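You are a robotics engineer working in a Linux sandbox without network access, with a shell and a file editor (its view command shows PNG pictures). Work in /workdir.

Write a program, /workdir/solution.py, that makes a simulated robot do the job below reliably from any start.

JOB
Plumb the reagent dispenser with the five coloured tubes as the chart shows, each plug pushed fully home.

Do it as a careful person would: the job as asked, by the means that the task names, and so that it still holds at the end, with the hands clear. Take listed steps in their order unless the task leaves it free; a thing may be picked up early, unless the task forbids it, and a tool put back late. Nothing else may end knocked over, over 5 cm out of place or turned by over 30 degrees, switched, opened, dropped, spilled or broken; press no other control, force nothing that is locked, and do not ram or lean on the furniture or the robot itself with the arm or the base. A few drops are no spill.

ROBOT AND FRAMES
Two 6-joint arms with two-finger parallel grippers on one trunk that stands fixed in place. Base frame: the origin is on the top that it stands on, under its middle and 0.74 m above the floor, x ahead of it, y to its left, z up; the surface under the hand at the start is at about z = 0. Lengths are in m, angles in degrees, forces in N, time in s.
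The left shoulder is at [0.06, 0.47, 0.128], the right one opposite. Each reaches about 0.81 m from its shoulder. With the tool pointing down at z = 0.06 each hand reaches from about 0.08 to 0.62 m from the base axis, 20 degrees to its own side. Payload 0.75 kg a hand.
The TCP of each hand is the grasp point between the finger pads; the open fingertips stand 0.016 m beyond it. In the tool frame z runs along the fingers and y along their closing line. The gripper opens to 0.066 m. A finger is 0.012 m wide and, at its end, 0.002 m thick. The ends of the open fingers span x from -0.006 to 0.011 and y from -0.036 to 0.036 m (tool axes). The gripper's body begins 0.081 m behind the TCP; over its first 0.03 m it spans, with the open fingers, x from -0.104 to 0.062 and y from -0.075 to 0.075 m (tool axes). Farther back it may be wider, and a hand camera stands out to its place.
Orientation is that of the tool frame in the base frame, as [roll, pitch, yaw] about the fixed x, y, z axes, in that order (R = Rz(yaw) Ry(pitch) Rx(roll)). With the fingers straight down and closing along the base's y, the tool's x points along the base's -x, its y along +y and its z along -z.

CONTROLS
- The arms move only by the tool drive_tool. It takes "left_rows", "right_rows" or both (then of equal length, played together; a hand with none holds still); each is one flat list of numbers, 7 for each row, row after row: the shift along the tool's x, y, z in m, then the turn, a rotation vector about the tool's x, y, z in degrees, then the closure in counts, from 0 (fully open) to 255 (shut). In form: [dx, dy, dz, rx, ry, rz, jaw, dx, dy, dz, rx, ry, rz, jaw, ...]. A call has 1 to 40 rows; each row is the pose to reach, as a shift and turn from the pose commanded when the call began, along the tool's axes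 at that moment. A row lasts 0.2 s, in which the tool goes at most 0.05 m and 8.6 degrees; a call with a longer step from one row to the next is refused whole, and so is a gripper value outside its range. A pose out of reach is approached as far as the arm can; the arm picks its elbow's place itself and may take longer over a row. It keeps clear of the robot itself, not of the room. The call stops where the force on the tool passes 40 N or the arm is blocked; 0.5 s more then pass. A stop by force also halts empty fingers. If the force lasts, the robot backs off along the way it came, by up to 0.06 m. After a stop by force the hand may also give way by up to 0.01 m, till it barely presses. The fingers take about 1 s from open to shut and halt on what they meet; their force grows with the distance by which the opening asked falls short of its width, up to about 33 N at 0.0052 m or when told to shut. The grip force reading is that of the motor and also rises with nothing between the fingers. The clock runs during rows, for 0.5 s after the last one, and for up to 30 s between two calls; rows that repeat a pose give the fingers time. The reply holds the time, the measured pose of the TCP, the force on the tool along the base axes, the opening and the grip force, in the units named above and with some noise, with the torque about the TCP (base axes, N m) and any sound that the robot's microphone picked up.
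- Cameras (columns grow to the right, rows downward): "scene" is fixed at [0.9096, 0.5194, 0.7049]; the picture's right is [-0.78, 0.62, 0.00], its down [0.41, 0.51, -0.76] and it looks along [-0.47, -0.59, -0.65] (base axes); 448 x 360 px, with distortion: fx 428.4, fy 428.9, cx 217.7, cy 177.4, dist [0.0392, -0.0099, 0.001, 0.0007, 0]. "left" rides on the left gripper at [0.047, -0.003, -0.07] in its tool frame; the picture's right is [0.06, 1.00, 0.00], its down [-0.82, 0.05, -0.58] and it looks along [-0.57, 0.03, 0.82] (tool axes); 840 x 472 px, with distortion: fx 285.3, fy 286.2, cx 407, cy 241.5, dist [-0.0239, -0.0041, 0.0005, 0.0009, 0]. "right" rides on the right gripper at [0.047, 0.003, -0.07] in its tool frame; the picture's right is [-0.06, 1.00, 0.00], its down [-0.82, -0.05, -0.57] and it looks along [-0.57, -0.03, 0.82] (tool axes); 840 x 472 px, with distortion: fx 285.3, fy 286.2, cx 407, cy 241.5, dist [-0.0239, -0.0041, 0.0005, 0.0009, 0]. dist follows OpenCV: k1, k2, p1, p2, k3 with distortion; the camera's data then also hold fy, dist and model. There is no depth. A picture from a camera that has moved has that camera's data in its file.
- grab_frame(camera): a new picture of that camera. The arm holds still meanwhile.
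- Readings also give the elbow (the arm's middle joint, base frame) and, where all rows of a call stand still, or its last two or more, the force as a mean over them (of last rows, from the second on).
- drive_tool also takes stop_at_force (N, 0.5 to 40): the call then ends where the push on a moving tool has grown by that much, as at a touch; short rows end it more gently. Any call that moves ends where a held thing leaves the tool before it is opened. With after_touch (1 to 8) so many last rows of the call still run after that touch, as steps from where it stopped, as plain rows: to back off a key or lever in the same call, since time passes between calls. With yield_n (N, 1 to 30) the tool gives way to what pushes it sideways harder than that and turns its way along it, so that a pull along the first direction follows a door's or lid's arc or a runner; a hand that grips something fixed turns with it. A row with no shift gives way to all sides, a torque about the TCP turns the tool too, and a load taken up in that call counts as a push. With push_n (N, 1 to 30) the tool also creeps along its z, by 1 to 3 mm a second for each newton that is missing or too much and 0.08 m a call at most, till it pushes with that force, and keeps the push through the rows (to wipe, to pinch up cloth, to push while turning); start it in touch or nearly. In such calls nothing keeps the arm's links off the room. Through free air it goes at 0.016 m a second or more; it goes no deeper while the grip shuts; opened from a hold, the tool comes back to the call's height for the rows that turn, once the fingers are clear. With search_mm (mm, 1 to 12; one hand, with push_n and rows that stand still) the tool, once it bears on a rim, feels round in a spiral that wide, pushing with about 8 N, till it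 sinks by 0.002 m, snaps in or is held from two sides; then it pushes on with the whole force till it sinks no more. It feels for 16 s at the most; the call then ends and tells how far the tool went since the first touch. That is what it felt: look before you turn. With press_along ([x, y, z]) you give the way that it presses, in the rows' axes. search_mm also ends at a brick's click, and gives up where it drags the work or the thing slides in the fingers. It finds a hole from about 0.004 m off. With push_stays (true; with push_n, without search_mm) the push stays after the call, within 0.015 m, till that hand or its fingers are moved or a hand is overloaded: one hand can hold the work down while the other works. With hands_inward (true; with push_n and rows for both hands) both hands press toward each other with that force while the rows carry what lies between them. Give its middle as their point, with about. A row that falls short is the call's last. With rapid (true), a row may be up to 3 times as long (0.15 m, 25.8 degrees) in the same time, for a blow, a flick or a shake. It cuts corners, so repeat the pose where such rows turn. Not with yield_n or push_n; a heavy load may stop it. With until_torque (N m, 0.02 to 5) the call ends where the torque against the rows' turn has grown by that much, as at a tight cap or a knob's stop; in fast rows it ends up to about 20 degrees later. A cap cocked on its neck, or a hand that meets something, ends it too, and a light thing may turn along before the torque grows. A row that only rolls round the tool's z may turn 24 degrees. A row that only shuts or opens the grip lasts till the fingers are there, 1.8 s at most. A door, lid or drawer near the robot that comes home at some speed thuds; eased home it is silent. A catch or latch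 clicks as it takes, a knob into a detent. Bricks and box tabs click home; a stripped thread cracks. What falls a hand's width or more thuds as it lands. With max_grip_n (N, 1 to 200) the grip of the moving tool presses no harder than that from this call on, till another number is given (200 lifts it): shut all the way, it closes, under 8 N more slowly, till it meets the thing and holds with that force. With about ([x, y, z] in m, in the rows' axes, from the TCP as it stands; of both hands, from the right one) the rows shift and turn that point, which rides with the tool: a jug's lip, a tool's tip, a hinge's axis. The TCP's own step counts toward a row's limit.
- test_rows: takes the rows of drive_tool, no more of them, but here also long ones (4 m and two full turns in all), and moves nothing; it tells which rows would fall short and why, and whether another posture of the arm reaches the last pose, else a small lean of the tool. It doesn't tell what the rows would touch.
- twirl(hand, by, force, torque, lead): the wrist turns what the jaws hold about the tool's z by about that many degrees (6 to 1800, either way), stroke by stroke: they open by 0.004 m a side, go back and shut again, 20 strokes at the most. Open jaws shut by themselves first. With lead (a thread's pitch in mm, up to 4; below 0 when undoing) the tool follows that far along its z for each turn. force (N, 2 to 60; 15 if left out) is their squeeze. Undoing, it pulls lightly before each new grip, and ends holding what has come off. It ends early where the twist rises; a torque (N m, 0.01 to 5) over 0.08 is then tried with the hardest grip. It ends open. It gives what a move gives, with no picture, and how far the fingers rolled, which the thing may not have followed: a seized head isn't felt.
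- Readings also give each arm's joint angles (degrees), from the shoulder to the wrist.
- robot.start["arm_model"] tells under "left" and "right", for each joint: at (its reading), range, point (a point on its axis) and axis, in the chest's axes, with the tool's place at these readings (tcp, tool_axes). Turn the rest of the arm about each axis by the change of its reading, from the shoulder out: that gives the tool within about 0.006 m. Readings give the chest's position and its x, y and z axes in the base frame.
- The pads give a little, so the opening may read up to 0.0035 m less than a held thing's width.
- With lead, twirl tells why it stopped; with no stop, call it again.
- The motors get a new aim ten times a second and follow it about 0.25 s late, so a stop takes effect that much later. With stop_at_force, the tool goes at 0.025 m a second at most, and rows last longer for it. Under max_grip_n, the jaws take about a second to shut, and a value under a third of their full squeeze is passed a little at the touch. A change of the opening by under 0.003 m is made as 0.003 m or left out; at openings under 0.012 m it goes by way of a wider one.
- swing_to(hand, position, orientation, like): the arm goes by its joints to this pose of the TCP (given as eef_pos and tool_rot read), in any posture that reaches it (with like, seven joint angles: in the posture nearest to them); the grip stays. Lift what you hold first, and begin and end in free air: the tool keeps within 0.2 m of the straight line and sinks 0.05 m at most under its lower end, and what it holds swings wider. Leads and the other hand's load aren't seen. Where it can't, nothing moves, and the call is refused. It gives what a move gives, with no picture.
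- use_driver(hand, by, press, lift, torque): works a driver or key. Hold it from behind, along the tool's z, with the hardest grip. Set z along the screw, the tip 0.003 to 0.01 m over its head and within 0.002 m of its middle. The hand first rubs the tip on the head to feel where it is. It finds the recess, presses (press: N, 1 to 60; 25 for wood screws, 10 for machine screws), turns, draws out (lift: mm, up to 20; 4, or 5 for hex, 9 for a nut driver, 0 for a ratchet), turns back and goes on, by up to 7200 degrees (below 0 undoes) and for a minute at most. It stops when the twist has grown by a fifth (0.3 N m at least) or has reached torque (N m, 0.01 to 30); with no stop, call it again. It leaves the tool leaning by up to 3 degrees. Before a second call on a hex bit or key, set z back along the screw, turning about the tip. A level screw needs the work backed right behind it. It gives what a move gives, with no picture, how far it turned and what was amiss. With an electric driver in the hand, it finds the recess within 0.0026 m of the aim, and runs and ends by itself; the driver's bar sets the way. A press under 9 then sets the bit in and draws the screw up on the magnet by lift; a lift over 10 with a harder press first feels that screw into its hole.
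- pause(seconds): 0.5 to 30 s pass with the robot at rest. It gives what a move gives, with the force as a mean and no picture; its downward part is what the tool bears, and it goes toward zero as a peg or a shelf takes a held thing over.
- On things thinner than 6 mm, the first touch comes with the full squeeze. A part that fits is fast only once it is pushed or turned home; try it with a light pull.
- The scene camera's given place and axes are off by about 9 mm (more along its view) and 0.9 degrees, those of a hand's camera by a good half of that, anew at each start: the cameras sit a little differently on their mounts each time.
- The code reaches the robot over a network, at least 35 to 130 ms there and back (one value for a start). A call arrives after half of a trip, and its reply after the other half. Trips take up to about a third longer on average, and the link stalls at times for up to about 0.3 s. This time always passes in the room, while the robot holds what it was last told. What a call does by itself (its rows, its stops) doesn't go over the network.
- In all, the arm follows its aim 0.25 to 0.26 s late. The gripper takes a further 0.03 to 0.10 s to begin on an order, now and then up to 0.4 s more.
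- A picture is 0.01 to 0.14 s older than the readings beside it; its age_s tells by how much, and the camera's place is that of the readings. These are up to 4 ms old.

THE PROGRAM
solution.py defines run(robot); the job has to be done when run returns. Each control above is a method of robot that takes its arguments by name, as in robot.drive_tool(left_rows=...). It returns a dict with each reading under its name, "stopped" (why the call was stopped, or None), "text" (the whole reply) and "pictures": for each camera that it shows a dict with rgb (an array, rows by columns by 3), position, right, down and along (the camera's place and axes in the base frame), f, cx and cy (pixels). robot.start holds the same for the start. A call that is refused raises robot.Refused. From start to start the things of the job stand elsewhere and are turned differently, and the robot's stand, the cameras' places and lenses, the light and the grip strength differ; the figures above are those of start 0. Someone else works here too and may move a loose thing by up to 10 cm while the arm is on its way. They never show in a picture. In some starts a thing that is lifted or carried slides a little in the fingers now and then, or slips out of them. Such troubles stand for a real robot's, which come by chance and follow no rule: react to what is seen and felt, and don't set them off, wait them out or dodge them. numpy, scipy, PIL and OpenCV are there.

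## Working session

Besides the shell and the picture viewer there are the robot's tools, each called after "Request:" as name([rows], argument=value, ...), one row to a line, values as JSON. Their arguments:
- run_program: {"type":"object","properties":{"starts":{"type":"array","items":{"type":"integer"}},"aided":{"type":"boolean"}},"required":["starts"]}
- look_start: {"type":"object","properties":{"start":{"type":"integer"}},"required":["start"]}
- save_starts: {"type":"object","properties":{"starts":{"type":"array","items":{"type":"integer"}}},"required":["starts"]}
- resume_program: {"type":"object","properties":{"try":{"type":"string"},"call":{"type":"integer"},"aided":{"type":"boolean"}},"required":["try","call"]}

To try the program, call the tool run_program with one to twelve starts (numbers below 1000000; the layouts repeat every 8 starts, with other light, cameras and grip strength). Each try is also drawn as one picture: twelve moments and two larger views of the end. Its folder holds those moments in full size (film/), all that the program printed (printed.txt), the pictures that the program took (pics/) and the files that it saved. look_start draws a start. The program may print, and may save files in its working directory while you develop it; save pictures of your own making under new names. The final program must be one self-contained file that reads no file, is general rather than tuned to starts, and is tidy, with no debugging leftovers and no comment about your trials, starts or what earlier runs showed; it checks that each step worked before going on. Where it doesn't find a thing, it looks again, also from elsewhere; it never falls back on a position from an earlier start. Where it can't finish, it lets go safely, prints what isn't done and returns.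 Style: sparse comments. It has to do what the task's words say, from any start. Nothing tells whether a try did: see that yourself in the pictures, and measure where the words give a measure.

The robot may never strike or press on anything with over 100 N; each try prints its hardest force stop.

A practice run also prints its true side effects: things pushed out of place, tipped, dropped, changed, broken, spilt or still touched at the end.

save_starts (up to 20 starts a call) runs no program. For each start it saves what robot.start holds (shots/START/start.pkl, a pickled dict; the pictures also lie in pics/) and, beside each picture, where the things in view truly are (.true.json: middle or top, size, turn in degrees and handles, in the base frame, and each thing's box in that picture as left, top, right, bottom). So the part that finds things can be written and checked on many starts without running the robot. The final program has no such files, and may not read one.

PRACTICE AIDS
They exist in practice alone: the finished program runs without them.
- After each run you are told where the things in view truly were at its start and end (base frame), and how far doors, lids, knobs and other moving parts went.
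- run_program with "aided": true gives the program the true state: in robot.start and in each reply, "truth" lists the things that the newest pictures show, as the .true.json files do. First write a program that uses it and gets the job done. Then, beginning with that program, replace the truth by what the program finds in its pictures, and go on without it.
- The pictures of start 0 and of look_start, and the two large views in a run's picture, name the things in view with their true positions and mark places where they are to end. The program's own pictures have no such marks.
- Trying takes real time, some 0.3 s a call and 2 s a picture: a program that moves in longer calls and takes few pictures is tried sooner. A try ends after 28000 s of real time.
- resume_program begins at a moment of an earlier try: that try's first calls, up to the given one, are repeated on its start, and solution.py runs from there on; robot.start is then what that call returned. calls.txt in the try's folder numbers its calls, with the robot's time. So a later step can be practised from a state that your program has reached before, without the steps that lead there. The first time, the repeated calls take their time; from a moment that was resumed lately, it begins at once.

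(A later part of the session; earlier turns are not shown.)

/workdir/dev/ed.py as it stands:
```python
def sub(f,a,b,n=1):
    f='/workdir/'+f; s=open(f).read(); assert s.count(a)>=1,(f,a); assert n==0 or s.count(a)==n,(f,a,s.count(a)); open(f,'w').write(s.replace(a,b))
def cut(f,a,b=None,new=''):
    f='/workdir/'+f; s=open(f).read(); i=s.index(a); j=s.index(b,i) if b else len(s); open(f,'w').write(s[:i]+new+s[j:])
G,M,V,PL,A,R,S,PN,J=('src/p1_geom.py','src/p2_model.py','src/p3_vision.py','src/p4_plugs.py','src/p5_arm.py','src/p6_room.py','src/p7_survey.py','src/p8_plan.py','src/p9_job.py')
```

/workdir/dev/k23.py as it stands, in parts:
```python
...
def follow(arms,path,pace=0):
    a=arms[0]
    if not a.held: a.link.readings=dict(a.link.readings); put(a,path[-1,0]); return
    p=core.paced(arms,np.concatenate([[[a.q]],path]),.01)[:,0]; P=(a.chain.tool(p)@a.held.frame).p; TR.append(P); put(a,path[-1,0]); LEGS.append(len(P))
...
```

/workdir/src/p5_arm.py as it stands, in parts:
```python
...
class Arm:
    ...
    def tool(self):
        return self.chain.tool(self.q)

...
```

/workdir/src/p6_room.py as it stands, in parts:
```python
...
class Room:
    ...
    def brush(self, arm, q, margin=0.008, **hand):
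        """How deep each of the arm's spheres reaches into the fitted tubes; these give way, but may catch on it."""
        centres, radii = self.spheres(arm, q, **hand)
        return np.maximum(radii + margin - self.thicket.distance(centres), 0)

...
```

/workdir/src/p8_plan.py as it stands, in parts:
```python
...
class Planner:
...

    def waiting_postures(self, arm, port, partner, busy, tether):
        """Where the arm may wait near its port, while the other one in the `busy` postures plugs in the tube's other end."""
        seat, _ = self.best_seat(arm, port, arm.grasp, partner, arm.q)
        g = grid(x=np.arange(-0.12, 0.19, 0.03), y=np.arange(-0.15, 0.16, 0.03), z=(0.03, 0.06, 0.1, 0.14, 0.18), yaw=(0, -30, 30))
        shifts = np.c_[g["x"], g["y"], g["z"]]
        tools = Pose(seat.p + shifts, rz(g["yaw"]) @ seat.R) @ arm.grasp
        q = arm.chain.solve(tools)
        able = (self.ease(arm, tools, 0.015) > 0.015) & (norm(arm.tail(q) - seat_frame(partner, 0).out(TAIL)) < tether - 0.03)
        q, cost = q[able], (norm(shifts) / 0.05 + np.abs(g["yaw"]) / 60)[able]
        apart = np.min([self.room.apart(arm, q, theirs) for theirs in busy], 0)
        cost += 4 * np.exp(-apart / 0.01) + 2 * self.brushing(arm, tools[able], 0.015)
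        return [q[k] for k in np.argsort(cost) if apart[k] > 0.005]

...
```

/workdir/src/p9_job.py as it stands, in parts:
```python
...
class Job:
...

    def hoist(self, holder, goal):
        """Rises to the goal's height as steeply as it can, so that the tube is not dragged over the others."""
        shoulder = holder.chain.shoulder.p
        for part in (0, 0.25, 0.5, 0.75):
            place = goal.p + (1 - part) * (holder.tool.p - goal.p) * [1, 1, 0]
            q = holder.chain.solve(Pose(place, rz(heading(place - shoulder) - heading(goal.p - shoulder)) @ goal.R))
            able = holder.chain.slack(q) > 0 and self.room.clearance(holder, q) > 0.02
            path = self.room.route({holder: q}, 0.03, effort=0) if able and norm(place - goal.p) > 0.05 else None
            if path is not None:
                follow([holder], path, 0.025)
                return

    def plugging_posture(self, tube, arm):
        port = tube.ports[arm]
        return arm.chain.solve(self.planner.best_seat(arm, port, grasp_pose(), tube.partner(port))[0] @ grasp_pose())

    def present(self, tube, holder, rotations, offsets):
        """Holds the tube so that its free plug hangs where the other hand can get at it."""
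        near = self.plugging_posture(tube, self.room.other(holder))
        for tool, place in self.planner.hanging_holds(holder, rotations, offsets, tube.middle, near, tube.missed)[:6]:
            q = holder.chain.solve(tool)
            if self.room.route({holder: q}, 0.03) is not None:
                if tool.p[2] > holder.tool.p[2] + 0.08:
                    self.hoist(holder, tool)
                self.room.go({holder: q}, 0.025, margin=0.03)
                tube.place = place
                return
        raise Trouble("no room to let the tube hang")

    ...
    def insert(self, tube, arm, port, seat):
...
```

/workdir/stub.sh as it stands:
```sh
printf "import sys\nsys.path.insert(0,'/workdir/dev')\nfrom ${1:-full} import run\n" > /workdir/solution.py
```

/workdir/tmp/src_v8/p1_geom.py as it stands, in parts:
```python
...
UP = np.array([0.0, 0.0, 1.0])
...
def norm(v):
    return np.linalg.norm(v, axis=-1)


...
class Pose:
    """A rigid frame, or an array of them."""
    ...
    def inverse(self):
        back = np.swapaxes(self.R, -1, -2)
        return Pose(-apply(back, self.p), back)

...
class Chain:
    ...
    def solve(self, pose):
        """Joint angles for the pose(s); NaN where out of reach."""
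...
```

```bash
cd /workdir && cat src/p5_arm.py; cat dev/k23.py
```

```text
# ---------------------------------------------------------------- the arms

class Trouble(Exception):
    """A step that did not work."""


class Link:
    """Calls the robot; keeps its newest readings, what it has heard, and whether it may have tugged at a tube."""

    def __init__(self, robot):
        self.robot, self.readings, self.heard, self.tugged = robot, dict(robot.start), "", False

    def call(self, name, **arguments):
        try:
            reply = getattr(self.robot, name)(**arguments)
        except self.robot.Refused as refusal:
            raise Trouble(f"{name} was refused: {refusal}") from refusal
        self.readings.update(reply)
        self.tugged |= bool(reply.get("stopped"))
        self.heard += "".join(line for line in reply["text"].splitlines() if line.startswith("heard"))
        return reply

    def picture(self, camera):
        return View(self.call("grab_frame", camera=camera)["pictures"][camera])

    def wait(self, seconds):
        self.call("pause", seconds=seconds)


def whitener(info, floor):
    return np.linalg.cholesky(np.linalg.inv(np.linalg.inv(info + np.eye(6)) + np.linalg.inv(floor))).T


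class Arm:
    """One arm with its camera. Poses are true ones in the dispenser's frame; postures are joint readings."""

    def __init__(self, link, side):
        self.link, self.side = link, side
        self.nominal = self.chain = Chain(link.robot.start, side)
        first = View(link.robot.start["pictures"][side])
        self.given_mount = self.mount = self.nominal.tool(self.q).inverse() @ first.pose
        self.finger_views, self.finger_fit, self.wide_view = [first.at(self.mount)], None, None
        self.first_shoulder, self.sightings, self.errors = self.nominal.shoulder, [], np.zeros(17)
        self.aim, self.bias, self.load, self.jaw, self.held, self.leans = None, np.zeros(6), 0, 0, None, []

    def reading(self, name):
        return self.link.readings[f"{self.side}_{name}"]

    @property
    def q(self):
        """The posture; the pose's readings give it more finely than those of the joints."""
        joints = np.array(self.reading("joint angles"))[REAL_JOINTS]
        q = self.nominal.solve(Pose(self.reading("eef_pos"), Rotation.from_euler("xyz", self.reading("tool_rot"), degrees=True).as_matrix()))
        return q if np.abs(wrap(q - joints)).max() < 10 else joints

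    @property
    def gap(self):
        return float(self.reading("width"))

    @property
    def tool(self):
        return self.chain.tool(self.q)

    @property
    def grasp(self):
        """The tool's pose in the frame of the held plug, whose x is taken toward the hand."""
        return plug_frame(self.held.frame.p, self.held.axis, -UP).inverse()

    def tail(self, q):
        """Where the tube is, a little behind the held plug."""
        return (self.chain.tool(q) @ self.held.frame @ Pose(TAIL)).p

    def stand_in(self, frame):
        self.first_shoulder = frame.inverse() @ self.nominal.shoulder
        self.sightings, self.errors = [], np.zeros(17)
        self.chain = self.nominal.changed(self.first_shoulder, np.zeros(6))

    def look(self):
        view = self.link.picture(self.side)
        if len(self.finger_views) < 4 and self.jaw == 0:
            self.finger_views.append(view.at(self.given_mount))
            self.finger_fit = sight_fingers(self.finger_views, self.gap)
            self.mount = self.finger_fit.frame
        view.pose = self.tool @ self.mount
        mask_fingers(view, self.mount, self.gap, 2)
        if self.jaw == 0:
            self.wide_view = view
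        return view

    def outlook(self, q):
        """A view that tells what the camera would have in its picture in this posture."""
        return self.wide_view.at(self.chain.tool(q) @ self.mount)

    def sight(self, view, plugged=()):
        """Puts the view where the dispenser shows it to be and learns from that; tells whether it could."""
        metres, degrees = ((0.015, 4.0), (0.008, 2.5), (0.005, 1.5), (0.002, 0.5))[min(len(self.sightings), 3)]
        fit = sight_dispenser(view, metres, degrees, plugged)
        if fit.found < 120 or fit.share < 0.5:
            return False
        view.pose = fit.frame
        self.sightings.append((self.q, fit.frame, whitener(fit.info, spread(0.001, 0.15))))
        self.calibrate()
        return True

    def calibrate(self):
        """Fits the shoulder's place, the joints' offsets and the camera's mount to all sightings."""
        postures, poses, weights = zip(*self.sightings)
        seen = Pose([pose.p for pose in poses], [pose.R for pose in poses])
        sigma = np.r_[0.02, 0.02, 0.002, np.radians([0.15, 0.15, 3]), 1, 1, 2.5, 2.5, 2.5]
        fingers = whitener(25 * self.finger_fit.info + spread(0.01, 0.4), spread(0.0003, 0.1))

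        def model(x):
            return self.nominal.changed(self.first_shoulder.nudged(x[:6]), np.r_[0, x[6:11]]), self.finger_fit.frame.nudged(x[11:])

        def misfit(x):
            chain, mount = model(x)
            eye = chain.tool(np.array(postures)) @ mount
            steps = np.c_[seen.p - eye.p, turn_vector(seen.R @ np.swapaxes(eye.R, 1, 2))]
            return np.r_[apply(np.array(weights), steps).ravel(), x[:11] / sigma, fingers @ x[11:]]

        self.errors = least_squares(misfit, self.errors, x_scale=np.r_[sigma, [0.002] * 6], loss="soft_l1", f_scale=2, max_nfev=12).x
        self.chain, self.mount = model(self.errors)

    def anchor(self):
        """Rows count from the commanded pose; where that is unknown, the present one is commanded."""
        if self.aim is None:
            self.aim, self.load = self.q - self.chain.slop(self.q)[0], 0
            pose = self.nominal.tool(self.aim)
            with contextlib.suppress(Trouble):
                if self.link.call("swing_to", hand=self.side, position=pose.p.tolist(), like=np.insert(self.aim, 2, 0).tolist(),
                                  orientation=Rotation.from_matrix(pose.R).as_euler("xyz", degrees=True).tolist())["stopped"]:
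                    self.aim = self.q

    def rows(self, aims):
        steps = self.nominal.tool(self.aim).inverse() @ self.nominal.tool(aims)
        return np.c_[steps.p, np.degrees(turn_vector(steps.R)), np.full(len(aims), self.jaw)].ravel().tolist()

    def aims_for(self, path):
        """Aims that make the soft joints follow the postures."""
        sag, band = self.chain.slop(path)
        moves = np.diff(np.vstack([self.q, path]), axis=0)
        lead, leads = (self.aim - self.load - self.q + sag[0] + self.bias).clip(-band[0], band[0]), []
        for move, limit in zip(moves, band):
            lead = (lead + 6 * move).clip(-limit, limit)
            leads.append(lead)
        return path - sag - self.bias + np.array(leads)

    def straight(self, pose):
        path = self.chain.solve(self.tool.line_to(pose))
        if self.chain.slack(path).min() < min(self.chain.slack(self.q), 0) - 3:
            raise Trouble("a pose is out of reach")
        return path

    def slide(self, pose, pace=0.02):
        follow([self], self.straight(pose)[:, None], pace)

    def settle(self, pose, tolerance=0.0007, tries=3):
        """Goes straight to the pose and corrects what the joints fall short of."""
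        for _ in range(tries):
            self.slide(pose, 0.01)
            if norm(self.tool.p - pose.p) < tolerance:
                break

    def press(self, pose, force):
        """Heads for the pose while the held plug is pushed down with this extra force."""
        self.anchor()
        corners = np.array([self.q, self.chain.solve(pose)])
        if np.isnan(corners).any():
            raise Trouble("a pose is out of reach")
        path = paced([self], corners[:, None], 0.001, 1.0)[:, 0]
        path = np.vstack([path, path[-1:].repeat(max(3 - len(path), 1), 0)])
        load = self.chain.give(self.q, self.held.frame.p, -force * UP)
        loads = self.load + (load - self.load) * np.minimum(np.arange(1, len(path) + 1) / 3, 1)[:, None]
        aims, self.load = self.aims_for(path) + loads, load
        drive([self], aims[:, None])

    def grip(self, gap):
        self.anchor()
        jaw = int(np.clip(255 * (1 - gap / FULL_GAP), 0, 255))
        if jaw != self.jaw or abs(self.gap - gap) > 0.02:
            self.jaw, self.held = jaw, None
            drive([self], self.aim[None, None])


def drive(arms, aims):
    """Plays the aims (rows x arms x joints). Where the arms don't get there, the commanded poses are unknown."""
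    if np.isnan(aims).any():
        raise Trouble("a pose is out of reach")
    for part in np.array_split(aims, (len(aims) + 39) // 40):
        reply = arms[0].link.call("drive_tool", **{f"{arm.side}_rows": arm.rows(part[:, k]) for k, arm in enumerate(arms)})
        astray = "out of reach" in reply["text"] or any((np.abs(aim - arm.q) - np.abs(arm.load)).max() > 8 for arm, aim in zip(arms, part[-1]))
        for arm, aim in zip(arms, part[-1]):
            arm.aim = None if reply["stopped"] or astray else aim
        if reply["stopped"] or astray:
            raise Trouble(f"the arm did not get to its pose: {reply['stopped'] or 'it fell short'}")


def paced(arms, path, pace, degrees=6.5):
    """The path (rows x arms x joints) in rows of at most `pace` metres, without its first one."""
    fine, cost = dense(path, 1.0), 1e-9
    for k, arm in enumerate(arms):
        tools = arm.chain.tool(fine[:, k])
        turns = np.degrees(norm(turn_vector(tools.R[1:] @ np.swapaxes(tools.R[:-1], 1, 2))))
        cost = np.maximum(cost, np.maximum(norm(np.diff(tools.p, axis=0)) / pace, turns / degrees))
    cost = np.r_[0, np.cumsum(cost)]
    marks = np.linspace(0, cost[-1], int(cost[-1]) + 2)[1:]
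    return np.apply_along_axis(lambda joint: np.interp(marks, cost, joint), 0, fine)


def follow(arms, path, pace=0.035):
    """Takes the arms through the postures (rows x arms x joints) together; tells whether a hand was held back."""
    if np.isnan(path).any():
        raise Trouble("a pose is out of reach")
    for arm in arms:
        arm.anchor()
    path = paced(arms, np.concatenate([[[arm.q for arm in arms]], path]), pace)
    aims = np.stack([np.vstack([arm.aim, arm.aims_for(path[:, k])]) for k, arm in enumerate(arms)], 1)
    drive(arms, np.concatenate([paced(arms, aims[k:k + 2], 0.048, 8.3) for k in range(len(path))]))
    for k, arm in enumerate(arms):
        off, arm.load = arm.q - path[-1, k], 0
        if np.abs(off[:3]).max() > 1.2:
            arm.aim = None
        else:
            arm.bias = (arm.bias + 0.3 * off).clip(-0.4, 0.4)
    held_back = any(norm(arm.tool.p - arm.chain.tool(q).p) > 0.012 for arm, q in zip(arms, path[-1]))
    arms[0].link.tugged |= held_back
    return held_back


def creep(arms, path):
    """Like `follow`, but in short stages; where a hand is held back, the arms go back the way they came."""
    start = np.array([[arm.q for arm in arms]])
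    stages = np.concatenate([start, paced(arms, np.concatenate([start, path]), 0.025, 12)])
    for k, stage in enumerate(stages[1:]):
        if follow(arms, stage[None], 0.013):
            follow(arms, stages[k::-1], 0.025)
            raise Trouble("a hand is held back")
"""the held plug's path when a tube is first lifted"""
import sys
from spy import *
class Stop(Exception): pass
def follow(arms,path,pace=0):
    a=arms[0]
    if not a.held: a.link.readings=dict(a.link.readings); put(a,path[-1,0]); return
    p=core.paced(arms,np.concatenate([[[a.q]],path]),.01)[:,0]; P=(a.chain.tool(p)@a.held.frame).p; TR.append(P); put(a,path[-1,0]); LEGS.append(len(P))
def put(a,q):
    T=a.nominal.tool(q); r=a.link.readings; r[a.side+'_eef_pos']=T.p; r[a.side+'_tool_rot']=Rotation.from_matrix(T.R).as_euler('xyz',degrees=True); r[a.side+'_joint angles']=np.insert(q,2,0)
core.follow=follow
def take(*a): raise Stop
Job.take_hanging=take
for r in sys.argv[1:]:
  for d in sorted(glob.glob('/workdir/runs/'+r+'*')):
    txt=open(d+'/log.txt').read(); seen=set()
    for m in re.finditer(r"## call (\d+) t=\d+ cpu=\d+ (\w+) seated \[\] held \['.'\]",txt):
        if m[2] in seen: continue
        seen.add(m[2]); job=off(os.path.basename(d),int(m[1])); tube=[t for t in job.tubes if t.colour==m[2]][0]; TR=[]; LEGS=[]; T0=time.process_time()
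        a=job.holders()[0]; p0=(a.tool@a.held.frame).p
        try: job.advance(tube,False)
        except Stop: pass
        except Exception as e: print(repr(e))
        if not TR: continue
        P=np.vstack(TR)-p0*[1,1,0]; I=[np.argmax(P[:,2]>z) for z in (.06,.1,.15,.2,.25,.3,.35,.4) if P[:,2].max()>z]
        print(d[-2:],f'{m[1]:>3}',m[2][0],a.side[0],f'L{tube.length*100:.0f} x{p0[0]*100:.0f} legs{len(LEGS)} cpu{time.process_time()-T0:.0f} maxdx {P[P[:,2]<tube.length*.9,0].max()*100:.0f} |',' '.join(f'{P[i,0]*100:.0f},{P[i,1]*100:.0f}' for i in I),'| end',(P[-1]*100).round(),flush=True)
```

```bash
cd /workdir && python - <<'E'
import sys; sys.path.insert(0,'/workdir/dev')
from ed import *
cut(J,'    def hoist(self, holder, goal):','    def plugging_posture','')
sub(J,'''                if tool.p[2] > holder.tool.p[2] + 0.08:
                    self.hoist(holder, tool)
''','''                if len(rise := self.planner.steep_way(holder, q, tube.length)):
                    follow([holder], rise[:, None], 0.025)
''')
sub(PN,'''    def waiting_postures(''','''    def steep_way(self, arm, goal, length, count=400):
        """Postures that lead up toward the goal while the held plug rises steeply, so that its tube isn't dragged over the others."""
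        draw, grasp = self.room.random, arm.held.frame.inverse()
        paths, costs = arm.q[None, None], np.zeros(1)
        low, high = (arm.chain.tool(np.array([arm.q, goal])) @ arm.held.frame).p[:, 2]
        least, loosest = self.room.clearance(arm, arm.q) - 0.002, min(arm.chain.slack(arm.q), 0)
        for z in np.arange(low + 0.02, high - 0.06, 0.02):
            parents = draw.integers(len(paths), size=count)
            before = paths[parents, -1]
            turned = before + (goal - before) * draw.uniform(0, 0.04 / (high - z), (count, 1)) + draw.normal(0, 3, (count, 6))
            drift = draw.normal(size=(count, 3)) * draw.uniform(0, 0.02, (count, 1)) * [1, 1, 0]
            places = (arm.chain.tool(before) @ arm.held.frame).p + drift + 0.02 * UP
            q = np.nan_to_num(arm.chain.solve(Pose(places, (arm.chain.tool(turned) @ arm.held.frame).R) @ grasp))
            slack, clearance = arm.chain.slack(q), self.room.clearance(arm, q)
            able = (slack > loosest) & (np.abs(q - before).max(1) < 25) & (clearance > min(least + 0.2 * (z - low), 0.025))
            cost = costs[parents] + 100 * (norm(drift) + drift[:, 0].clip(0)) * max(1.1 - z / length, 0.1) + (norm(q - before) / 30) ** 2
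            cost += 0.5 * np.exp(-slack.clip(0) / 6) + np.exp(-clearance.clip(0) / 0.015) + 100 * self.room.brush(arm, q).sum(-1)
            best = np.argsort(cost + norm(q - goal) / 15)
            best = best[able[best]][:25]
            if not len(best):
                break
            paths, costs = np.concatenate([paths[parents[best]], q[best, None]], 1), cost[best]
        return paths[0, 1:]

    def waiting_postures(''')
E
cd dev && (time python k23.py 055 041) 2>&1 | tail -70
```

```text
72  50 o r L29 x19 legs2 cpu1 maxdx 0 | 0,0 -0,-0 -0,-0 -0,-0 -0,1 -0,7 -8,27 | end [-10.  29.  35.]
72 180 b l L30 x21 legs2 cpu2 maxdx 0 | 0,0 0,0 0,0 0,0 -0,-0 -0,-1 -6,-18 | end [ -9. -22.  36.]
72 286 r r L43 x9 legs2 cpu1 maxdx 0 | 0,0 -0,-0 -0,-0 -0,-0 -0,-0 -1,0 -0,0 -0,1 | end [-0. 20. 49.]
72 425 y r L40 x10 legs2 cpu3 maxdx 0 | -0,0 -0,0 0,1 -1,1 -1,1 -1,2 -1,2 -1,2 | end [-2. -3. 49.]
73  48 o r L29 x19 legs2 cpu1 maxdx 0 | 0,0 0,0 -0,1 -0,1 -0,1 2,5 5,21 | end [-8. 44. 36.]
73 159 b l L30 x21 legs2 cpu1 maxdx 0 | -0,-0 0,-0 -0,-0 -0,-0 -0,-0 -1,-1 -2,-21 | end [ -7. -30.  36.]
73 284 r r L43 x12 legs2 cpu2 maxdx 0 | -0,-0 -0,-0 0,-0 0,1 -0,1 -0,1 -0,1 0,1 | end [ 2.  4. 50.]
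73 410 g l L28 x12 legs2 cpu1 maxdx 0 | 0,0 0,0 0,0 0,0 -1,0 -1,4 | end [-2. 10. 34.]
73 557 y l L40 x10 legs2 cpu2 maxdx 0 | 0,0 -0,0 -0,-0 -0,0 -0,0 -0,0 -1,-0 -1,-0 | end [ 7. -3. 53.]
74  49 o r L29 x19 legs2 cpu1 maxdx 0 | -0,-0 -0,-0 -0,-0 -0,-0 -1,-0 -0,3 -4,26 | end [-7. 31. 36.]
74 180 b l L30 x15 legs2 cpu1 maxdx 0 | -0,-0 0,-0 0,-0 0,0 0,0 1,-2 -0,-22 | end [ -3. -28.  36.]
74 291 r r L43 x13 legs2 cpu2 maxdx 0 | 0,-0 -0,0 -0,0 -0,-0 -1,-0 -1,-0 -1,-0 -1,-0 | end [-1. 11. 49.]
74 434 y l L40 x13 legs2 cpu1 maxdx 0 | -0,0 -0,0 -0,0 -0,0 -0,1 0,1 0,1 -0,0 | end [-2.  1. 47.]
74 575 g r L28 x20 legs2 cpu1 maxdx 1 | 0,0 1,1 1,1 1,1 1,1 1,1 -5,10 | end [-9. 14. 37.]
75  55 o r L29 x19 legs2 cpu1 maxdx 0 | -0,-0 -0,-0 -0,-0 0,-0 0,-1 1,10 -8,36 | end [-10.  38.  35.]
75 168 b l L30 x18 legs2 cpu1 maxdx -0 | -0,0 -0,0 -0,-0 -0,-0 -0,-1 0,-2 -1,-11 | end [ -7. -24.  39.]
75 279 r r L43 x13 legs2 cpu1 maxdx 0 | -0,0 -0,-0 -0,-0 -0,-0 -1,-0 -1,-0 -1,-0 -1,-0 | end [-6.  8. 54.]
75 413 y l L40 x9 legs2 cpu2 maxdx 0 | 0,0 0,0 -0,0 -0,0 -0,-0 0,-0 0,-0 1,-1 | end [ 3. -7. 47.]
75 563 g r L28 x17 legs2 cpu3 maxdx 0 | 0,-0 0,0 0,-0 0,0 0,-0 0,1 1,3 -8,12 | end [-8. 12. 41.]
76  55 o r L29 x18 legs2 cpu1 maxdx 0 | -0,-0 0,0 0,-0 0,-0 0,0 1,8 -7,31 | end [-9. 33. 35.]
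76 165 b l L30 x18 legs2 cpu1 maxdx 0 | -0,-0 -0,-0 -0,-0 -0,-0 -0,-1 0,-4 -5,-13 | end [ -7. -16.  36.]
76 309 r r L43 x12 legs2 cpu3 maxdx 0 | 0,-0 0,0 0,-0 -0,0 -0,-0 -0,-0 -0,-1 -0,-1 | end [-3. 18. 49.]
76 463 y l L40 x10 legs2 cpu2 maxdx -0 | -0,0 -0,0 -0,0 -1,0 -1,0 -1,-0 -1,-0 -1,0 | end [-0.  4. 53.]
76 607 g l L28 x19 legs2 cpu2 maxdx 0 | -0,0 -1,0 -1,1 -1,1 -1,1 -2,2 -5,5 -7,6 | end [-7.  6. 41.]
78  70 o r L29 x18 legs2 cpu1 maxdx 0 | -0,-0 -0,0 -0,0 -0,1 0,1 2,6 0,24 | end [-4. 32. 36.]
78 178 b l L30 x14 legs2 cpu1 maxdx 0 | -0,-0 -0,-0 -0,-0 0,-0 -0,-0 3,-5 4,-23 | end [  2. -29.  36.]
78 300 r r L43 x12 legs2 cpu2 maxdx -0 | -0,-0 -0,-0 -0,0 -0,0 -0,0 -1,0 -0,0 -0,1 | end [ 5.  1. 50.]
78 420 g l L28 x20 legs2 cpu1 maxdx -0 | -0,0 -0,0 -0,0 -1,0 -1,1 -5,4 | end [-9.  6. 34.]
78 549 y l L40 x12 legs2 cpu2 maxdx 0 | -0,0 -0,-0 0,-0 0,-0 0,-0 0,-0 -0,-1 0,-1 | end [  5. -10.  50.]
79  49 o r L29 x17 legs2 cpu1 maxdx -0 | -0,0 -0,-0 -0,-0 -0,0 -1,1 0,7 -2,24 | end [-6. 30. 36.]
79 153 b l L30 x21 legs2 cpu1 maxdx 0 | 0,-0 -0,0 -0,0 -0,0 -0,0 -0,-1 -0,-14 | end [-11. -32.  39.]
79 273 r r L43 x12 legs2 cpu2 maxdx -0 | -0,0 -0,0 -0,0 -1,0 -0,0 -1,0 -0,0 -0,1 | end [ 5. -5. 50.]
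79 393 g l L28 x18 legs2 cpu2 maxdx -0 | -0,0 -0,0 -0,0 -0,0 -0,1 -1,4 | end [-2.  8. 34.]
79 528 y l L40 x13 legs2 cpu2 maxdx 0 | -0,-0 -0,-0 -0,-0 -0,-1 -1,-1 -1,-1 -1,-1 -1,-3 | end [ 4. -7. 57.]
56  57 o r L29 x19 legs2 cpu1 maxdx 1 | 0,0 0,0 0,0 0,0 0,1 0,8 -8,27 | end [-9. 29. 35.]
56 138 b l L30 x17 legs2 cpu1 maxdx 0 | -0,0 0,0 0,0 -0,0 -0,-0 -0,-1 -3,-20 | end [ -6. -25.  36.]
56 236 r r L43 x9 legs2 cpu2 maxdx 1 | 0,0 0,0 0,0 0,0 0,0 0,1 1,1 1,2 | end [-0. 19. 49.]
56 325 y r L40 x9 legs2 cpu2 maxdx -0 | -0,-0 -0,-0 -0,-0 -0,-0 -0,-0 -0,-0 -0,-0 -1,-0 | end [-0. -3. 49.]
57  45 o r L29 x19 legs2 cpu1 maxdx 0 | -0,0 -0,0 -0,0 0,0 0,1 3,5 5,19 | end [-8. 44. 36.]
57 127 b l L30 x21 legs2 cpu1 maxdx 0 | 0,-0 -0,-0 -0,-0 -0,-0 -0,-0 -0,-1 -6,-24 | end [-11. -31.  36.]
57 214 r r L43 x12 legs2 cpu2 maxdx 0 | -0,-0 0,-0 0,0 0,0 0,0 0,0 0,1 0,1 | end [ 2.  7. 50.]
57 390 g l L28 x12 legs2 cpu1 maxdx -0 | -0,0 -0,0 -1,1 -0,1 -1,1 0,4 | end [ 1. 10. 34.]
57 480 y l L40 x13 legs2 cpu2 maxdx 0 | -0,-0 -0,-0 -0,-0 -0,-0 -0,-0 -1,0 -0,-0 -0,-3 | end [  1. -13.  47.]
58  46 o r L29 x19 legs2 cpu1 maxdx -0 | -0,-0 -0,0 -0,0 -0,1 -0,1 0,10 -7,31 | end [-9. 34. 36.]
58 155 b l L30 x19 legs2 cpu2 maxdx 0 | -0,0 0,0 -0,0 -0,0 -0,0 -0,-5 -4,-23 | end [ -7. -28.  36.]
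58 240 r r L43 x13 legs2 cpu2 maxdx 0 | 0,0 0,0 0,-0 -0,-0 -0,-0 0,0 -0,1 -0,1 | end [-1.  8. 49.]
58 334 y l L40 x13 legs2 cpu1 maxdx 0 | -0,-0 0,-0 -0,-0 0,-0 0,-0 0,-1 -0,-1 0,-1 | end [-4. -3. 50.]
58 421 g r L28 x20 legs2 cpu1 maxdx 1 | 0,-0 -0,-0 0,-1 1,-1 1,0 1,1 -5,10 | end [-9. 14. 37.]
59  55 o r L29 x16 legs2 cpu1 maxdx 0 | -0,-0 0,0 0,0 0,0 -0,0 2,8 -1,29 | end [-4. 35. 36.]
60  53 o r L29 x18 legs2 cpu1 maxdx -0 | -0,0 -0,0 -0,0 -0,0 -0,1 1,8 -4,26 | end [-6. 29. 36.]
60 139 b l L30 x19 legs2 cpu1 maxdx 0 | -0,-0 -0,-0 -0,-0 -0,-0 -0,-1 -0,-3 -3,-8 | end [ -7. -13.  39.]
60 224 r r L43 x12 legs2 cpu2 maxdx -0 | -0,0 -0,0 -0,0 -0,0 -1,0 -1,0 -0,1 -0,1 | end [-3. 18. 49.]
60 314 y l L40 x10 legs2 cpu2 maxdx 0 | 0,-0 0,-0 0,-0 -0,-0 -0,-0 0,-0 0,0 0,0 | end [-1.  4. 53.]
60 407 g l L28 x19 legs2 cpu3 maxdx -0 | -0,2 -1,2 -1,2 -2,2 -2,2 -3,3 -3,4 -4,6 | end [-4.  6. 41.]
62  59 o r L29 x18 legs2 cpu2 maxdx 0 | 0,-0 0,0 0,0 -0,0 -0,0 1,7 2,20 | end [-7. 37. 36.]
62 141 b l L30 x14 legs2 cpu1 maxdx 0 | -0,-0 -0,-0 -0,-0 -0,-0 0,-1 2,-6 2,-22 | end [ -1. -28.  36.]
62 230 r r L43 x13 legs2 cpu2 maxdx -0 | -0,0 -0,-0 -0,-0 -1,0 -1,0 -1,0 -1,1 -1,1 | end [ 4.  1. 49.]
62 330 g l L28 x20 legs2 cpu1 maxdx -0 | -0,-0 -0,-0 -0,-0 -0,-0 -0,-0 -2,2 | end [-3.  6. 34.]
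62 422 y l L40 x12 legs2 cpu2 maxdx 0 | -0,-0 -0,0 -0,-0 -0,0 -0,0 -0,-0 -0,-0 0,-2 | end [  4. -10.  50.]
63  49 o r L29 x17 legs2 cpu2 maxdx 0 | 0,-0 0,-0 -0,-0 0,-0 -0,0 1,8 -2,26 | end [-7. 33. 36.]
63 132 b l L30 x21 legs2 cpu2 maxdx 0 | 0,-0 0,-1 0,-0 -0,-1 -0,-1 -1,-5 -6,-26 | end [-11. -32.  36.]
63 238 r r L43 x12 legs2 cpu2 maxdx 0 | 0,0 0,0 0,0 0,0 -0,0 -1,0 -1,1 -1,1 | end [ 2. -2. 50.]
63 358 g l L28 x18 legs2 cpu2 maxdx 0 | -0,0 -0,0 -0,0 -0,0 -0,-0 -1,3 | end [-2.  8. 34.]
63 452 y l L40 x13 legs2 cpu2 maxdx -0 | -0,0 -0,0 -0,0 -0,-0 -0,-0 -1,-1 -1,-1 -1,-3 | end [ -3. -13.  47.]

real	1m52.457s
user	1m51.091s
sys	0m1.336s
```

```bash
cd /workdir && python - <<'E'
import sys; sys.path.insert(0,'/workdir/dev')
from ed import *
sub(PN,'np.arange(low + 0.02, high - 0.06, 0.02)','np.arange(low + 0.02, high - 0.01, 0.02)')
sub(PN,'draw.uniform(0, 0.04 / (high - z), (count, 1))','draw.uniform(0, 0.04 / max(high - z, 0.08), (count, 1))')
sub(PN,'max(1.1 - z / length, 0.1)','max(1.3 - z / length, 0.1)')
E
cd dev && (time python k23.py 055) 2>&1 | tail -40; cat ../src/p4_plugs.py
```

```text
72  50 o r L29 x19 legs2 cpu1 maxdx -0 | -0,0 -0,0 -0,1 -0,1 -1,0 -1,1 -1,11 | end [-10.  29.  35.]
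72 180 b l L30 x21 legs2 cpu1 maxdx 0 | -0,-0 0,-0 0,-0 -0,-0 -0,-0 -0,-1 -2,-9 | end [ -9. -22.  36.]
72 286 r r L43 x9 legs2 cpu2 maxdx 0 | 0,-0 -0,-0 0,-0 -0,-0 -0,-0 -0,0 -0,0 -0,0 | end [-0. 20. 49.]
72 425 y r L40 x10 legs2 cpu4 maxdx -0 | -0,0 -0,0 -1,1 -1,1 -1,1 -1,1 -1,1 -1,1 | end [-2. -3. 49.]
73  48 o r L29 x19 legs2 cpu2 maxdx 0 | 0,0 0,1 0,1 0,1 0,1 -0,1 1,4 | end [-8. 44. 36.]
73 159 b l L30 x21 legs2 cpu2 maxdx -0 | -0,-0 -0,-0 -0,-0 -0,-0 -0,-0 -0,-0 1,-6 | end [ -7. -30.  36.]
73 284 r r L43 x12 legs2 cpu2 maxdx -0 | -0,-0 -0,-0 -0,-0 -1,0 -1,1 -1,1 -1,1 -1,1 | end [ 2.  4. 50.]
73 410 g l L28 x12 legs2 cpu2 maxdx -0 | -0,-0 -0,-0 -0,-0 -0,0 -0,0 -0,0 | end [-2. 10. 34.]
73 557 y l L40 x10 legs2 cpu2 maxdx -0 | -0,0 -0,0 -0,-0 -0,-0 -0,0 -0,-0 -0,-0 -0,-0 | end [ 7. -3. 53.]
74  49 o r L29 x19 legs2 cpu1 maxdx 0 | 0,-0 0,-0 -0,-0 -0,-0 -0,-0 -0,-0 0,13 | end [-7. 31. 36.]
74 180 b l L30 x15 legs2 cpu2 maxdx 0 | -0,0 0,-0 -0,-0 -0,-0 -0,-0 0,-0 1,-10 | end [ -3. -28.  36.]
74 291 r r L43 x13 legs2 cpu2 maxdx -0 | -0,-0 -0,-0 -0,-0 -0,-0 -0,-0 -0,0 -0,0 -0,0 | end [-1. 11. 49.]
74 434 y l L40 x13 legs2 cpu2 maxdx 0 | -0,0 0,0 0,0 -0,0 -0,0 -1,-0 -1,-0 -1,-0 | end [-2.  1. 47.]
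74 575 g r L28 x20 legs2 cpu1 maxdx 1 | 0,0 0,1 0,2 1,2 0,2 -0,2 -1,2 | end [-9. 14. 37.]
75  55 o r L29 x19 legs2 cpu1 maxdx -0 | -0,0 -0,0 -0,0 -0,0 -0,1 -0,1 1,12 | end [-10.  38.  35.]
75 168 b l L30 x18 legs2 cpu1 maxdx 0 | -0,-0 -0,-0 -0,-0 -0,-0 -0,-0 -0,-0 0,-1 | end [ -7. -24.  39.]
75 279 r r L43 x13 legs2 cpu2 maxdx 0 | -0,0 -0,-0 0,0 0,0 -0,1 -0,1 -0,0 -1,1 | end [-6.  8. 54.]
75 413 y l L40 x9 legs2 cpu2 maxdx -0 | -0,-0 -0,-0 -0,0 -0,0 -0,-0 -0,-0 -0,-0 -1,-0 | end [ 3. -7. 47.]
75 563 g r L28 x17 legs2 cpu2 maxdx 0 | 0,-0 0,0 -1,0 -1,1 -1,1 -1,1 -1,2 -7,10 | end [-8. 12. 41.]
76  55 o r L29 x18 legs2 cpu1 maxdx -0 | -0,0 -0,-0 -0,-0 -0,-0 -0,-0 0,-0 0,11 | end [-9. 33. 35.]
76 165 b l L30 x18 legs2 cpu1 maxdx -0 | -0,-0 -0,-0 -0,-0 -0,-0 -0,-0 -0,-1 -2,-7 | end [ -7. -16.  36.]
76 309 r r L43 x12 legs2 cpu2 maxdx 0 | -0,0 -0,0 -0,0 -0,0 -0,0 -0,0 -0,0 -0,1 | end [-3. 18. 49.]
76 463 y l L40 x10 legs2 cpu2 maxdx 0 | -0,0 -0,0 -0,-0 -0,0 -0,0 -0,0 0,-0 0,0 | end [-0.  4. 53.]
76 607 g l L28 x19 legs2 cpu3 maxdx 0 | -0,0 -1,0 -2,1 -2,0 -2,1 -2,1 -5,2 -7,5 | end [-7.  6. 41.]
78  70 o r L29 x18 legs2 cpu1 maxdx 0 | 0,0 0,0 -0,1 -0,1 -0,1 -1,1 0,4 | end [-4. 32. 36.]
78 178 b l L30 x14 legs2 cpu1 maxdx 0 | 0,0 -0,0 -0,0 -0,0 -0,0 -0,-0 1,-4 | end [  2. -29.  36.]
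78 300 r r L43 x12 legs2 cpu2 maxdx 0 | -0,-0 -0,-0 -0,-0 -0,-0 -0,-0 -0,-0 -1,0 -1,0 | end [ 5.  1. 50.]
78 420 g l L28 x20 legs2 cpu1 maxdx -0 | -0,0 -0,0 -0,0 -0,0 -0,0 -0,0 | end [-9.  6. 34.]
78 549 y l L40 x12 legs2 cpu2 maxdx 0 | 0,0 0,0 0,-0 0,-0 -0,-0 -0,-0 0,-0 0,-1 | end [  5. -10.  50.]
79  49 o r L29 x17 legs2 cpu1 maxdx 0 | -0,0 -0,-0 -0,-0 -0,0 -0,0 -0,0 1,7 | end [-6. 30. 36.]
79 153 b l L30 x21 legs2 cpu1 maxdx -0 | -0,-0 -0,0 -0,0 -0,0 -0,-0 -0,-1 -0,-3 | end [-11. -32.  39.]
79 273 r r L43 x12 legs2 cpu2 maxdx 0 | -0,-0 -0,-0 -0,0 -0,0 -1,0 -1,0 -1,0 -1,1 | end [ 5. -5. 50.]
79 393 g l L28 x18 legs2 cpu1 maxdx -0 | -0,0 -0,0 -0,0 -1,0 -0,1 -0,1 | end [-2.  8. 34.]
79 528 y l L40 x13 legs2 cpu2 maxdx 0 | 0,-0 -0,-0 -0,-0 -0,-0 -0,-0 -1,-0 -0,-0 -1,-1 | end [ 4. -7. 57.]

real	1m2.266s
user	1m1.576s
sys	0m0.820s


# ---------------------------------------------------------------- plugs in pictures

def hexagon(z):
    return BODY_RADIUS * level(30 + 60 * np.arange(6)) + z * UP


def plug_edges(eye, colour, near=False):
    """The outline of a plug for an eye at this place in the plug's frame; from near, its facets and its nose too."""
    ring = hexagon(0)
    following = np.roll(ring, -1, 0)
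    facing = unit(ring + following) @ eye > BODY_RADIUS * np.cos(np.pi / 6)
    outline, creases = [], []
    for k in range(6):
        line = (ring[k] + np.linspace(-0.85, 0.85, 12)[:, None] * BODY_HALF * UP, np.tile(UP, (12, 1)))
        if facing[k] or facing[k - 1]:
            (outline if facing[k] != facing[k - 1] else creases).append(line)
        for end in (-1, 1):
            line = (ring[k] + np.linspace(0.12, 0.88, 8)[:, None] * (following[k] - ring[k]) + end * BODY_HALF * UP,
                    np.tile(unit(following[k] - ring[k]), (8, 1)))
            if facing[k] != (end * eye[2] > BODY_HALF):
                outline.append(line)
            elif facing[k] and end * eye[2] > BODY_HALF + 0.06 * norm(eye):
                creases.append(line)
    hull = Post((0, 0), BODY_RADIUS + 0.0005, (-BODY_HALF - 0.001, BODY_HALF + 0.001))
    tail = Post((0, 0), SLEEVE.radius + 0.0008, (SLEEVE.z[0] - 0.004, SLEEVE.z[1]))
    tube = Post((0, 0), TUBE_RADIUS + 0.001, (SLEEVE.z[0] - 0.01, SLEEVE.z[0] - 0.0005))
    layer = f"{colour} tint" if near else colour

    def against(edges, *parts):
        return edges.only(~hidden_by(parts, eye, eye + 3 * (edges.points - eye)))

    body = against(Edges(*map(np.vstack, zip(*outline or [(np.zeros((0, 3)),) * 2])), np.zeros(3), layer, 1), tail)
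    groups = [body.only(~NOSE.hides(eye, body.points)), against(Edges(*post_outline(SLEEVE, eye, 20), layer, 1, 0.5), hull, tube)]
    if near:
        groups.append(against(Edges(*post_outline(NOSE, eye, 20), WHITE, 0, 0.5), hull))
        groups += [Edges(*line, np.zeros(3), SHADE, 0, 0.7) for line in creases]
    return groups


def plug_frame(centre, axis, top=UP):
    """A plug with this axis and with a flat toward `top`; arrays allowed."""
    axis = unit(axis)
    y = unit(np.cross(axis, top) + [0, 1e-9, 0])
    return Pose(centre, np.stack([np.cross(y, axis), y, axis], -1))


class Plug:
    """`clutter` tells how much of other tubes lies where fingers would close on the plug."""

    def __init__(self, colour, frame, clutter=0.0):
        self.colour, self.frame, self.clutter = colour, frame, clutter

    @property
    def axis(self):
        return self.frame.R[:, 2]

    @property
    def lean(self):
        """For a held plug, the angle from the fingers to its nose, toward the camera."""
        return np.degrees(np.arctan2(self.axis[0], self.axis[2]))

    def tipped(self, lean):
        return Plug(self.colour, Pose(self.frame.p, ry(lean - self.lean) @ self.frame.R))

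    @property
    def lying(self):
        return self.frame.p[2] < 0.0105 and abs(self.axis[2]) < 0.15


PATCH = np.stack(np.meshgrid(*[np.arange(-24, 25) * 0.001] * 2), -1)


def plug_templates(axes):
    """Weights on PATCH that favour a plug's colour inside its silhouette; the axes are given in the patch's frame."""
    along = unit(axes[:, :2] + 1e-6)[:, None, None]
    flat, deep = norm(axes[:, :2])[:, None, None], axes[:, 2, None, None]
    u, v = np.sum(PATCH * along, -1), np.abs(PATCH[..., 0] * along[..., 1] - PATCH[..., 1] * along[..., 0])

    def part(z, radius, grown=0.0):
        bulge = np.abs(deep) * np.sqrt(np.maximum(radius ** 2 - v * v, 0)) + grown
        return (v < radius + grown) & (u > z[0] * flat - bulge) & (u < z[1] * flat + bulge)

    body, near = (part((-BODY_HALF, BODY_HALF), 0.0075, grown) for grown in (0, 0.004))
    sleeve, nose = part(SLEEVE.z, SLEEVE.radius) & ~body, part(NOSE.z, NOSE.radius) & (~body | (deep < 0))
    weights = np.select([nose, body, sleeve, near & ~part((-0.03, 0), 0.0045)], [-2.0, 1.0, 2.0, -1.0], 0)
    return (weights / np.abs(weights).sum((1, 2), keepdims=True)).reshape(len(axes), -1).astype(np.float32)


def plug_scores(view, colour, centres, axes, screens=DISPENSER[1:6]):
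    """How well a plug matches at each of these nearby centres with each axis, from -1 to 1."""
    ray = unit(centres[0] - view.pose.p)
    right = unit(np.cross(view.pose.R[:, 1], ray))
    basis = np.array([right, np.cross(ray, right), ray])
    points = centres[:, None] + PATCH.reshape(-1, 2) @ basis[:2]
    uv = view.project(points)
    shown = view.shows(uv) & ~hidden_by(screens, view.pose.p, points[0] - 0.02 * ray)
    return (shown * (2 * sample(view.layer(colour), uv).clip(0, 1) - 1)).astype(np.float32) @ plug_templates(axes @ basis.T).T


def blobs(view, colour):
    """Rays through the thick patches of the colour, each with the distance at which it would be a plug."""
    thick = cv2.distanceTransform(((view.layer(colour) > 0.5) & ~view.mask).astype(np.uint8), cv2.DIST_L2, 5)
    thick = cv2.GaussianBlur(thick, (0, 0), 1.5)
    rows, columns = np.nonzero((thick >= cv2.dilate(thick, np.ones((7, 7)))) & (thick > 2.5))
    uv, radii, keep = np.c_[columns, rows].astype(float), thick[rows, columns], []
    for k in np.argsort(-radii)[:200]:
        if all(norm(uv[k] - uv[j]) > 1.3 * radii[j] for j in keep):
            keep.append(k)
    if not keep:
        return []
    rays = view.rays(uv[keep])
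    return list(zip(rays, BODY_FLAT * view.focal[0] / radii[keep] / (rays @ view.pose.R[:, 2]) ** 1.5))


def plug_places(views, colour, possible, decoys):
    """Where plugs may be: where a blob's ray meets the table, or the ray of a blob in another view."""
    def fits(distance, expected):
        return 0.55 < distance / expected < 1.6

    rays = [(view.pose.p, ray, far) for view in views for ray, far in blobs(view, colour)
            if far < 0.9 and all(norm(np.cross(ray, spot - view.pose.p)) > radius for spot, radius in decoys)]
    places = [eye + ray * (BODY_FLAT - eye[2]) / ray[2] for eye, ray, far in rays if ray[2] < -0.15 and fits((BODY_FLAT - eye[2]) / ray[2], far)]
    for (a, u, u_far), (b, v, v_far) in itertools.combinations(rays, 2):
        if norm(a - b) > 0.02 and u @ v < 0.99:
            s, t = np.linalg.lstsq(np.c_[u, -v], b - a, rcond=None)[0]
            middle = (a + s * u + b + t * v) / 2
            if fits(s, u_far) and fits(t, v_far) and norm(a + s * u - middle) < 0.004 and middle[2] > 0.012:
                places.append(middle)
    return spaced(filter(possible, places), 0.005)


def match_plug(views, colour, place):
    """The best plug near the place, with its score in each view."""
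    lying = place[2] < 0.012
    g = grid(yaw=np.arange(0, 360, 10 if lying else 15), dip=(0,) if lying else (-25, 0, 20, 40, 58, 72, 84))
    axes = (rz(g["yaw"]) @ ry(g["dip"]))[..., 0]
    g = grid(x=(0, -2, 2, -4, 4), y=(0, -2, 2, -4, 4), z=(0,) if lying else (0, -3, 3))
    centres = place + 0.001 * np.c_[g["x"], g["y"], g["z"]]
    scores = np.array([plug_scores(view, colour, centres, axes) for view in views])
    i, j = np.unravel_index(np.argmax(scores.sum(0)), scores.shape[1:])
    return plug_frame(centres[i], axes[j]), scores[:, i, j]


def refine_plug(views, colour, frame, metres, degrees, reaches=(5, 4, 3, 2, 2), near=False):
    """Fits a plug's outline; the leeway is given along and about the plug's own axes."""
    axes = np.kron(np.eye(2), frame.R)
    return fit_frame(views, lambda eye: plug_edges(eye, colour, near), frame, frame.p, axes @ spread(metres, degrees) @ axes.T, reaches)


def refine_any_roll(views, colour, frame, metres, degrees):
    """The better of two close fits: with the hexagon as it is, and turned by half a facet."""
    rough = refine_plug(views, colour, frame, metres, degrees, (8, 6, 4)).frame
    return max((refine_plug(views, colour, rough @ Pose(R=rz(roll)), metres, degrees, (4, 4, 3, 2, 2), True) for roll in (0, 30)),
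               key=lambda fit: fit.match)


def fit_held(view, plug):
    """A close fit of the plug in the fingers, for a view that stands in the tool's frame."""
    along = plug.frame.p + 0.001 * np.array([0, -2, 2, -4, 4, -6, 6, -9, 9])[:, None] * plug.axis
    start = Pose(along[np.argmax(plug_scores(view, plug.colour, along, plug.axis[None], ()))], plug.frame.R)
    rough = refine_plug([view], plug.colour, start, 0.003, 2, (8, 6, 4)).frame
    fits = [refine_plug([view], plug.colour, Pose(rough.p, ry(tip) @ rough.R @ rz(roll)), 0.003, 10, (4, 3, 2, 2, 1.5), True)
            for tip in (0, -12, 12) for roll in (0, 30)]
    return max(fits, key=lambda fit: fit.match - 0.004 * angle(fit.frame.R[:, 2], plug.axis))


def clutter(view, colour, frame):
    g = grid(y=np.arange(-18, 19, 1.5), z=np.arange(-12, 13, 2))
    points = frame.out(0.001 * np.c_[np.full(len(g["y"]), -4), g["y"], g["z"]])
    own = Post((0, 0), BODY_RADIUS + 0.002, (-0.02, 0.02), frame).hides(view.pose.p, points)
    uv = view.project(points)
    return sum(np.mean((sample(view.layer(name), uv) > 0.5) & ~(own & (name == colour))) for name in COLOURS)


def find_plugs(views, colour, possible, screens, decoys):
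    """The plugs of the colour at places that pass the test `possible` and aren't behind the screens, the clearest first.

    `decoys` are the middles and radii of other things of that colour.
    """
    found = []
    for place in plug_places(views, colour, possible, decoys):
        seeing = [view for view in views if view.shows(view.project(place), 6) and not hidden_by(screens, view.pose.p, place[None])[0]]
        if seeing:
            frame, scores = match_plug(seeing, colour, place)
            if scores.max() > 0.5 and np.sum(scores > 0.35) >= (1 if place[2] < 0.012 else 2):
                found.append((scores.sum(), Plug(colour, frame), [view for view, score in zip(seeing, scores) if score > 0.35]))
    plugs = []
    for _, plug, seeing in sorted(found, key=lambda item: -item[0] - 0.1 * item[1].lying):
        eye = seeing[0].pose.p
        if all(norm(np.cross(unit(p.frame.p - eye), plug.frame.p - eye)) > 0.011 for p in plugs):
            leeway = ((0.001, 0.002, 0.002), (8, 3, 3)) if plug.lying else (0.003, (12, 12, 20))
            frame = refine_plug(seeing, colour, plug.frame, *leeway).frame
            plugs.append(Plug(colour, frame, min(clutter(view, colour, frame) for view in seeing)))
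    return plugs


def follow_plug(plug, view):
    """The plug as one more picture shows it, or None if it has gone."""
    g = grid(x=np.arange(-12, 13, 2), y=np.arange(-12, 13, 2))
    shifts = 0.001 * np.c_[g["x"], g["y"]] @ (np.eye(3)[:2] if plug.lying else view.pose.R.T[:2])
    centres = plug.frame.p + shifts[np.argsort(norm(shifts))]
    axes = (rz(np.array([0, -10, 10, -20, 20]) * plug.lying) @ plug.frame.R)[..., 2]
    scores = plug_scores(view, plug.colour, centres, axes)
    i, j = np.unravel_index(np.argmax(scores), scores.shape)
    if scores[i, j] < 0.35:
        return None
    if plug.lying:
        start = plug_frame(centres[i] * [1, 1, 0] + BODY_FLAT * UP, axes[j] * [1, 1, 0])
        return Plug(plug.colour, refine_plug([view], plug.colour, start, (0.0005, 0.003, 0.003), (8, 1, 3), (8, 6, 4, 3, 2)).frame)
    return Plug(plug.colour, refine_any_roll([view], plug.colour, Pose(centres[i], plug.frame.R), 0.005, (4, 4, 20)).frame)


def hanging_tube(views, plug, top, length=0.15, step=0.007):
    """The course of the tube by which the plug hangs from `top`: traced near the plug, and straight from there."""
    gaps = [view.gaps(plug.colour) for view in views]
    kicks = 0.22 * np.array(list(itertools.product((-1, 0, 1), repeat=3)))
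    lines, costs = plug.frame.out([(SLEEVE.z[0] + step) * UP, SLEEVE.z[0] * UP])[None], np.zeros(1)
    for _ in range(int(length / step)):
        ahead = unit(lines[:, -1:] - lines[:, -2:-1])
        ways = unit(ahead + kicks)
        tips = lines[:, -1:] + step * ways
        costs = costs[:, None] + 4 * norm(ways - ahead) ** 2 - ways[..., 2]
        for view, gap in zip(views, gaps):
            uv = view.project(tips)
            costs += np.where(view.shows(uv), sample(gap, uv).clip(0, 6), 1.0)
        order = np.argsort(costs, axis=None)
        _, first = np.unique(np.round(tips.reshape(-1, 3)[order] / 0.001), axis=0, return_index=True)
        line, kick = np.unravel_index(order[np.sort(first)[:500]], costs.shape)
        lines, costs = np.concatenate([lines[line], tips[line, kick, None]], 1), costs[line, kick]
    return Cord(np.vstack([lines[0], dense(np.array([lines[0, -1], top]), step)]))


def seat_frame(port, degrees):
    """The frame of a plug that is home in the port, with its x toward this heading."""
    x = level(degrees)
    return plug_frame(mouth(port) + BODY_HALF * UP + 0 * x, 0 * x - UP, x)


def standing_height(view, port, colour):
    """How far the plug in the port is from being home, or None if the picture shows none there."""
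    seat = seat_frame(port, heading(view.pose.p - mouth(port)))
    centres = seat.p + 0.001 * np.arange(10)[:, None] * UP
    scores = plug_scores(view, colour, centres, -UP[None])
    fit = refine_any_roll([view], colour, Pose(centres[np.argmax(scores)], seat.R), (0.0003, 0.0003, 0.003), (3, 3, 20))
    # A plug may lean a little in its bore, which shows least in the height of its top.
    top = fit_frame([view], lambda eye: [part.only(part.points[:, 2] < -0.98 * BODY_HALF) for part in plug_edges(eye, colour, True)],
                    plug_frame(fit.frame.p, -UP, fit.frame.R[:, 0]), fit.frame.p, spread((0.0003, 0.0003, 0.003), 0.01), (2, 2, 1.5))
    return top.frame.p[2] - seat.p[2] if scores.max() > 0.3 and fit.share > 0.3 else None


def crossings(view, screens):
    """For each two colours, how many pixels show the first between two stretches of the second, down on the table."""
    g = grid(heading=np.arange(0, 180, 12), metres=(0.006, 0.009, 0.013))
    steps, counts = level(g["heading"]) * g["metres"][:, None], collections.Counter()
    for upper in COLOURS:
        uv = np.argwhere((view.layer(upper) > 0.6) & ~view.mask)[:, ::-1]
        if len(uv):
            places = view.on_level(uv, 0.006)
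            places = places[(BENCH.distance(places) < 0) & (norm(places - view.pose.p) < 0.45)]
            places = places[~hidden_by(screens, view.pose.p, places)]
            ahead, behind = (view.project(places[:, None] + sign * steps) for sign in (-1, 1))
            for lower in COLOURS:
                between = (sample(view.layer(lower), ahead) > 0.6) & (sample(view.layer(lower), behind) > 0.6)
                counts[upper, lower] += (upper != lower) * int(between.any(1).sum())
    return counts
```

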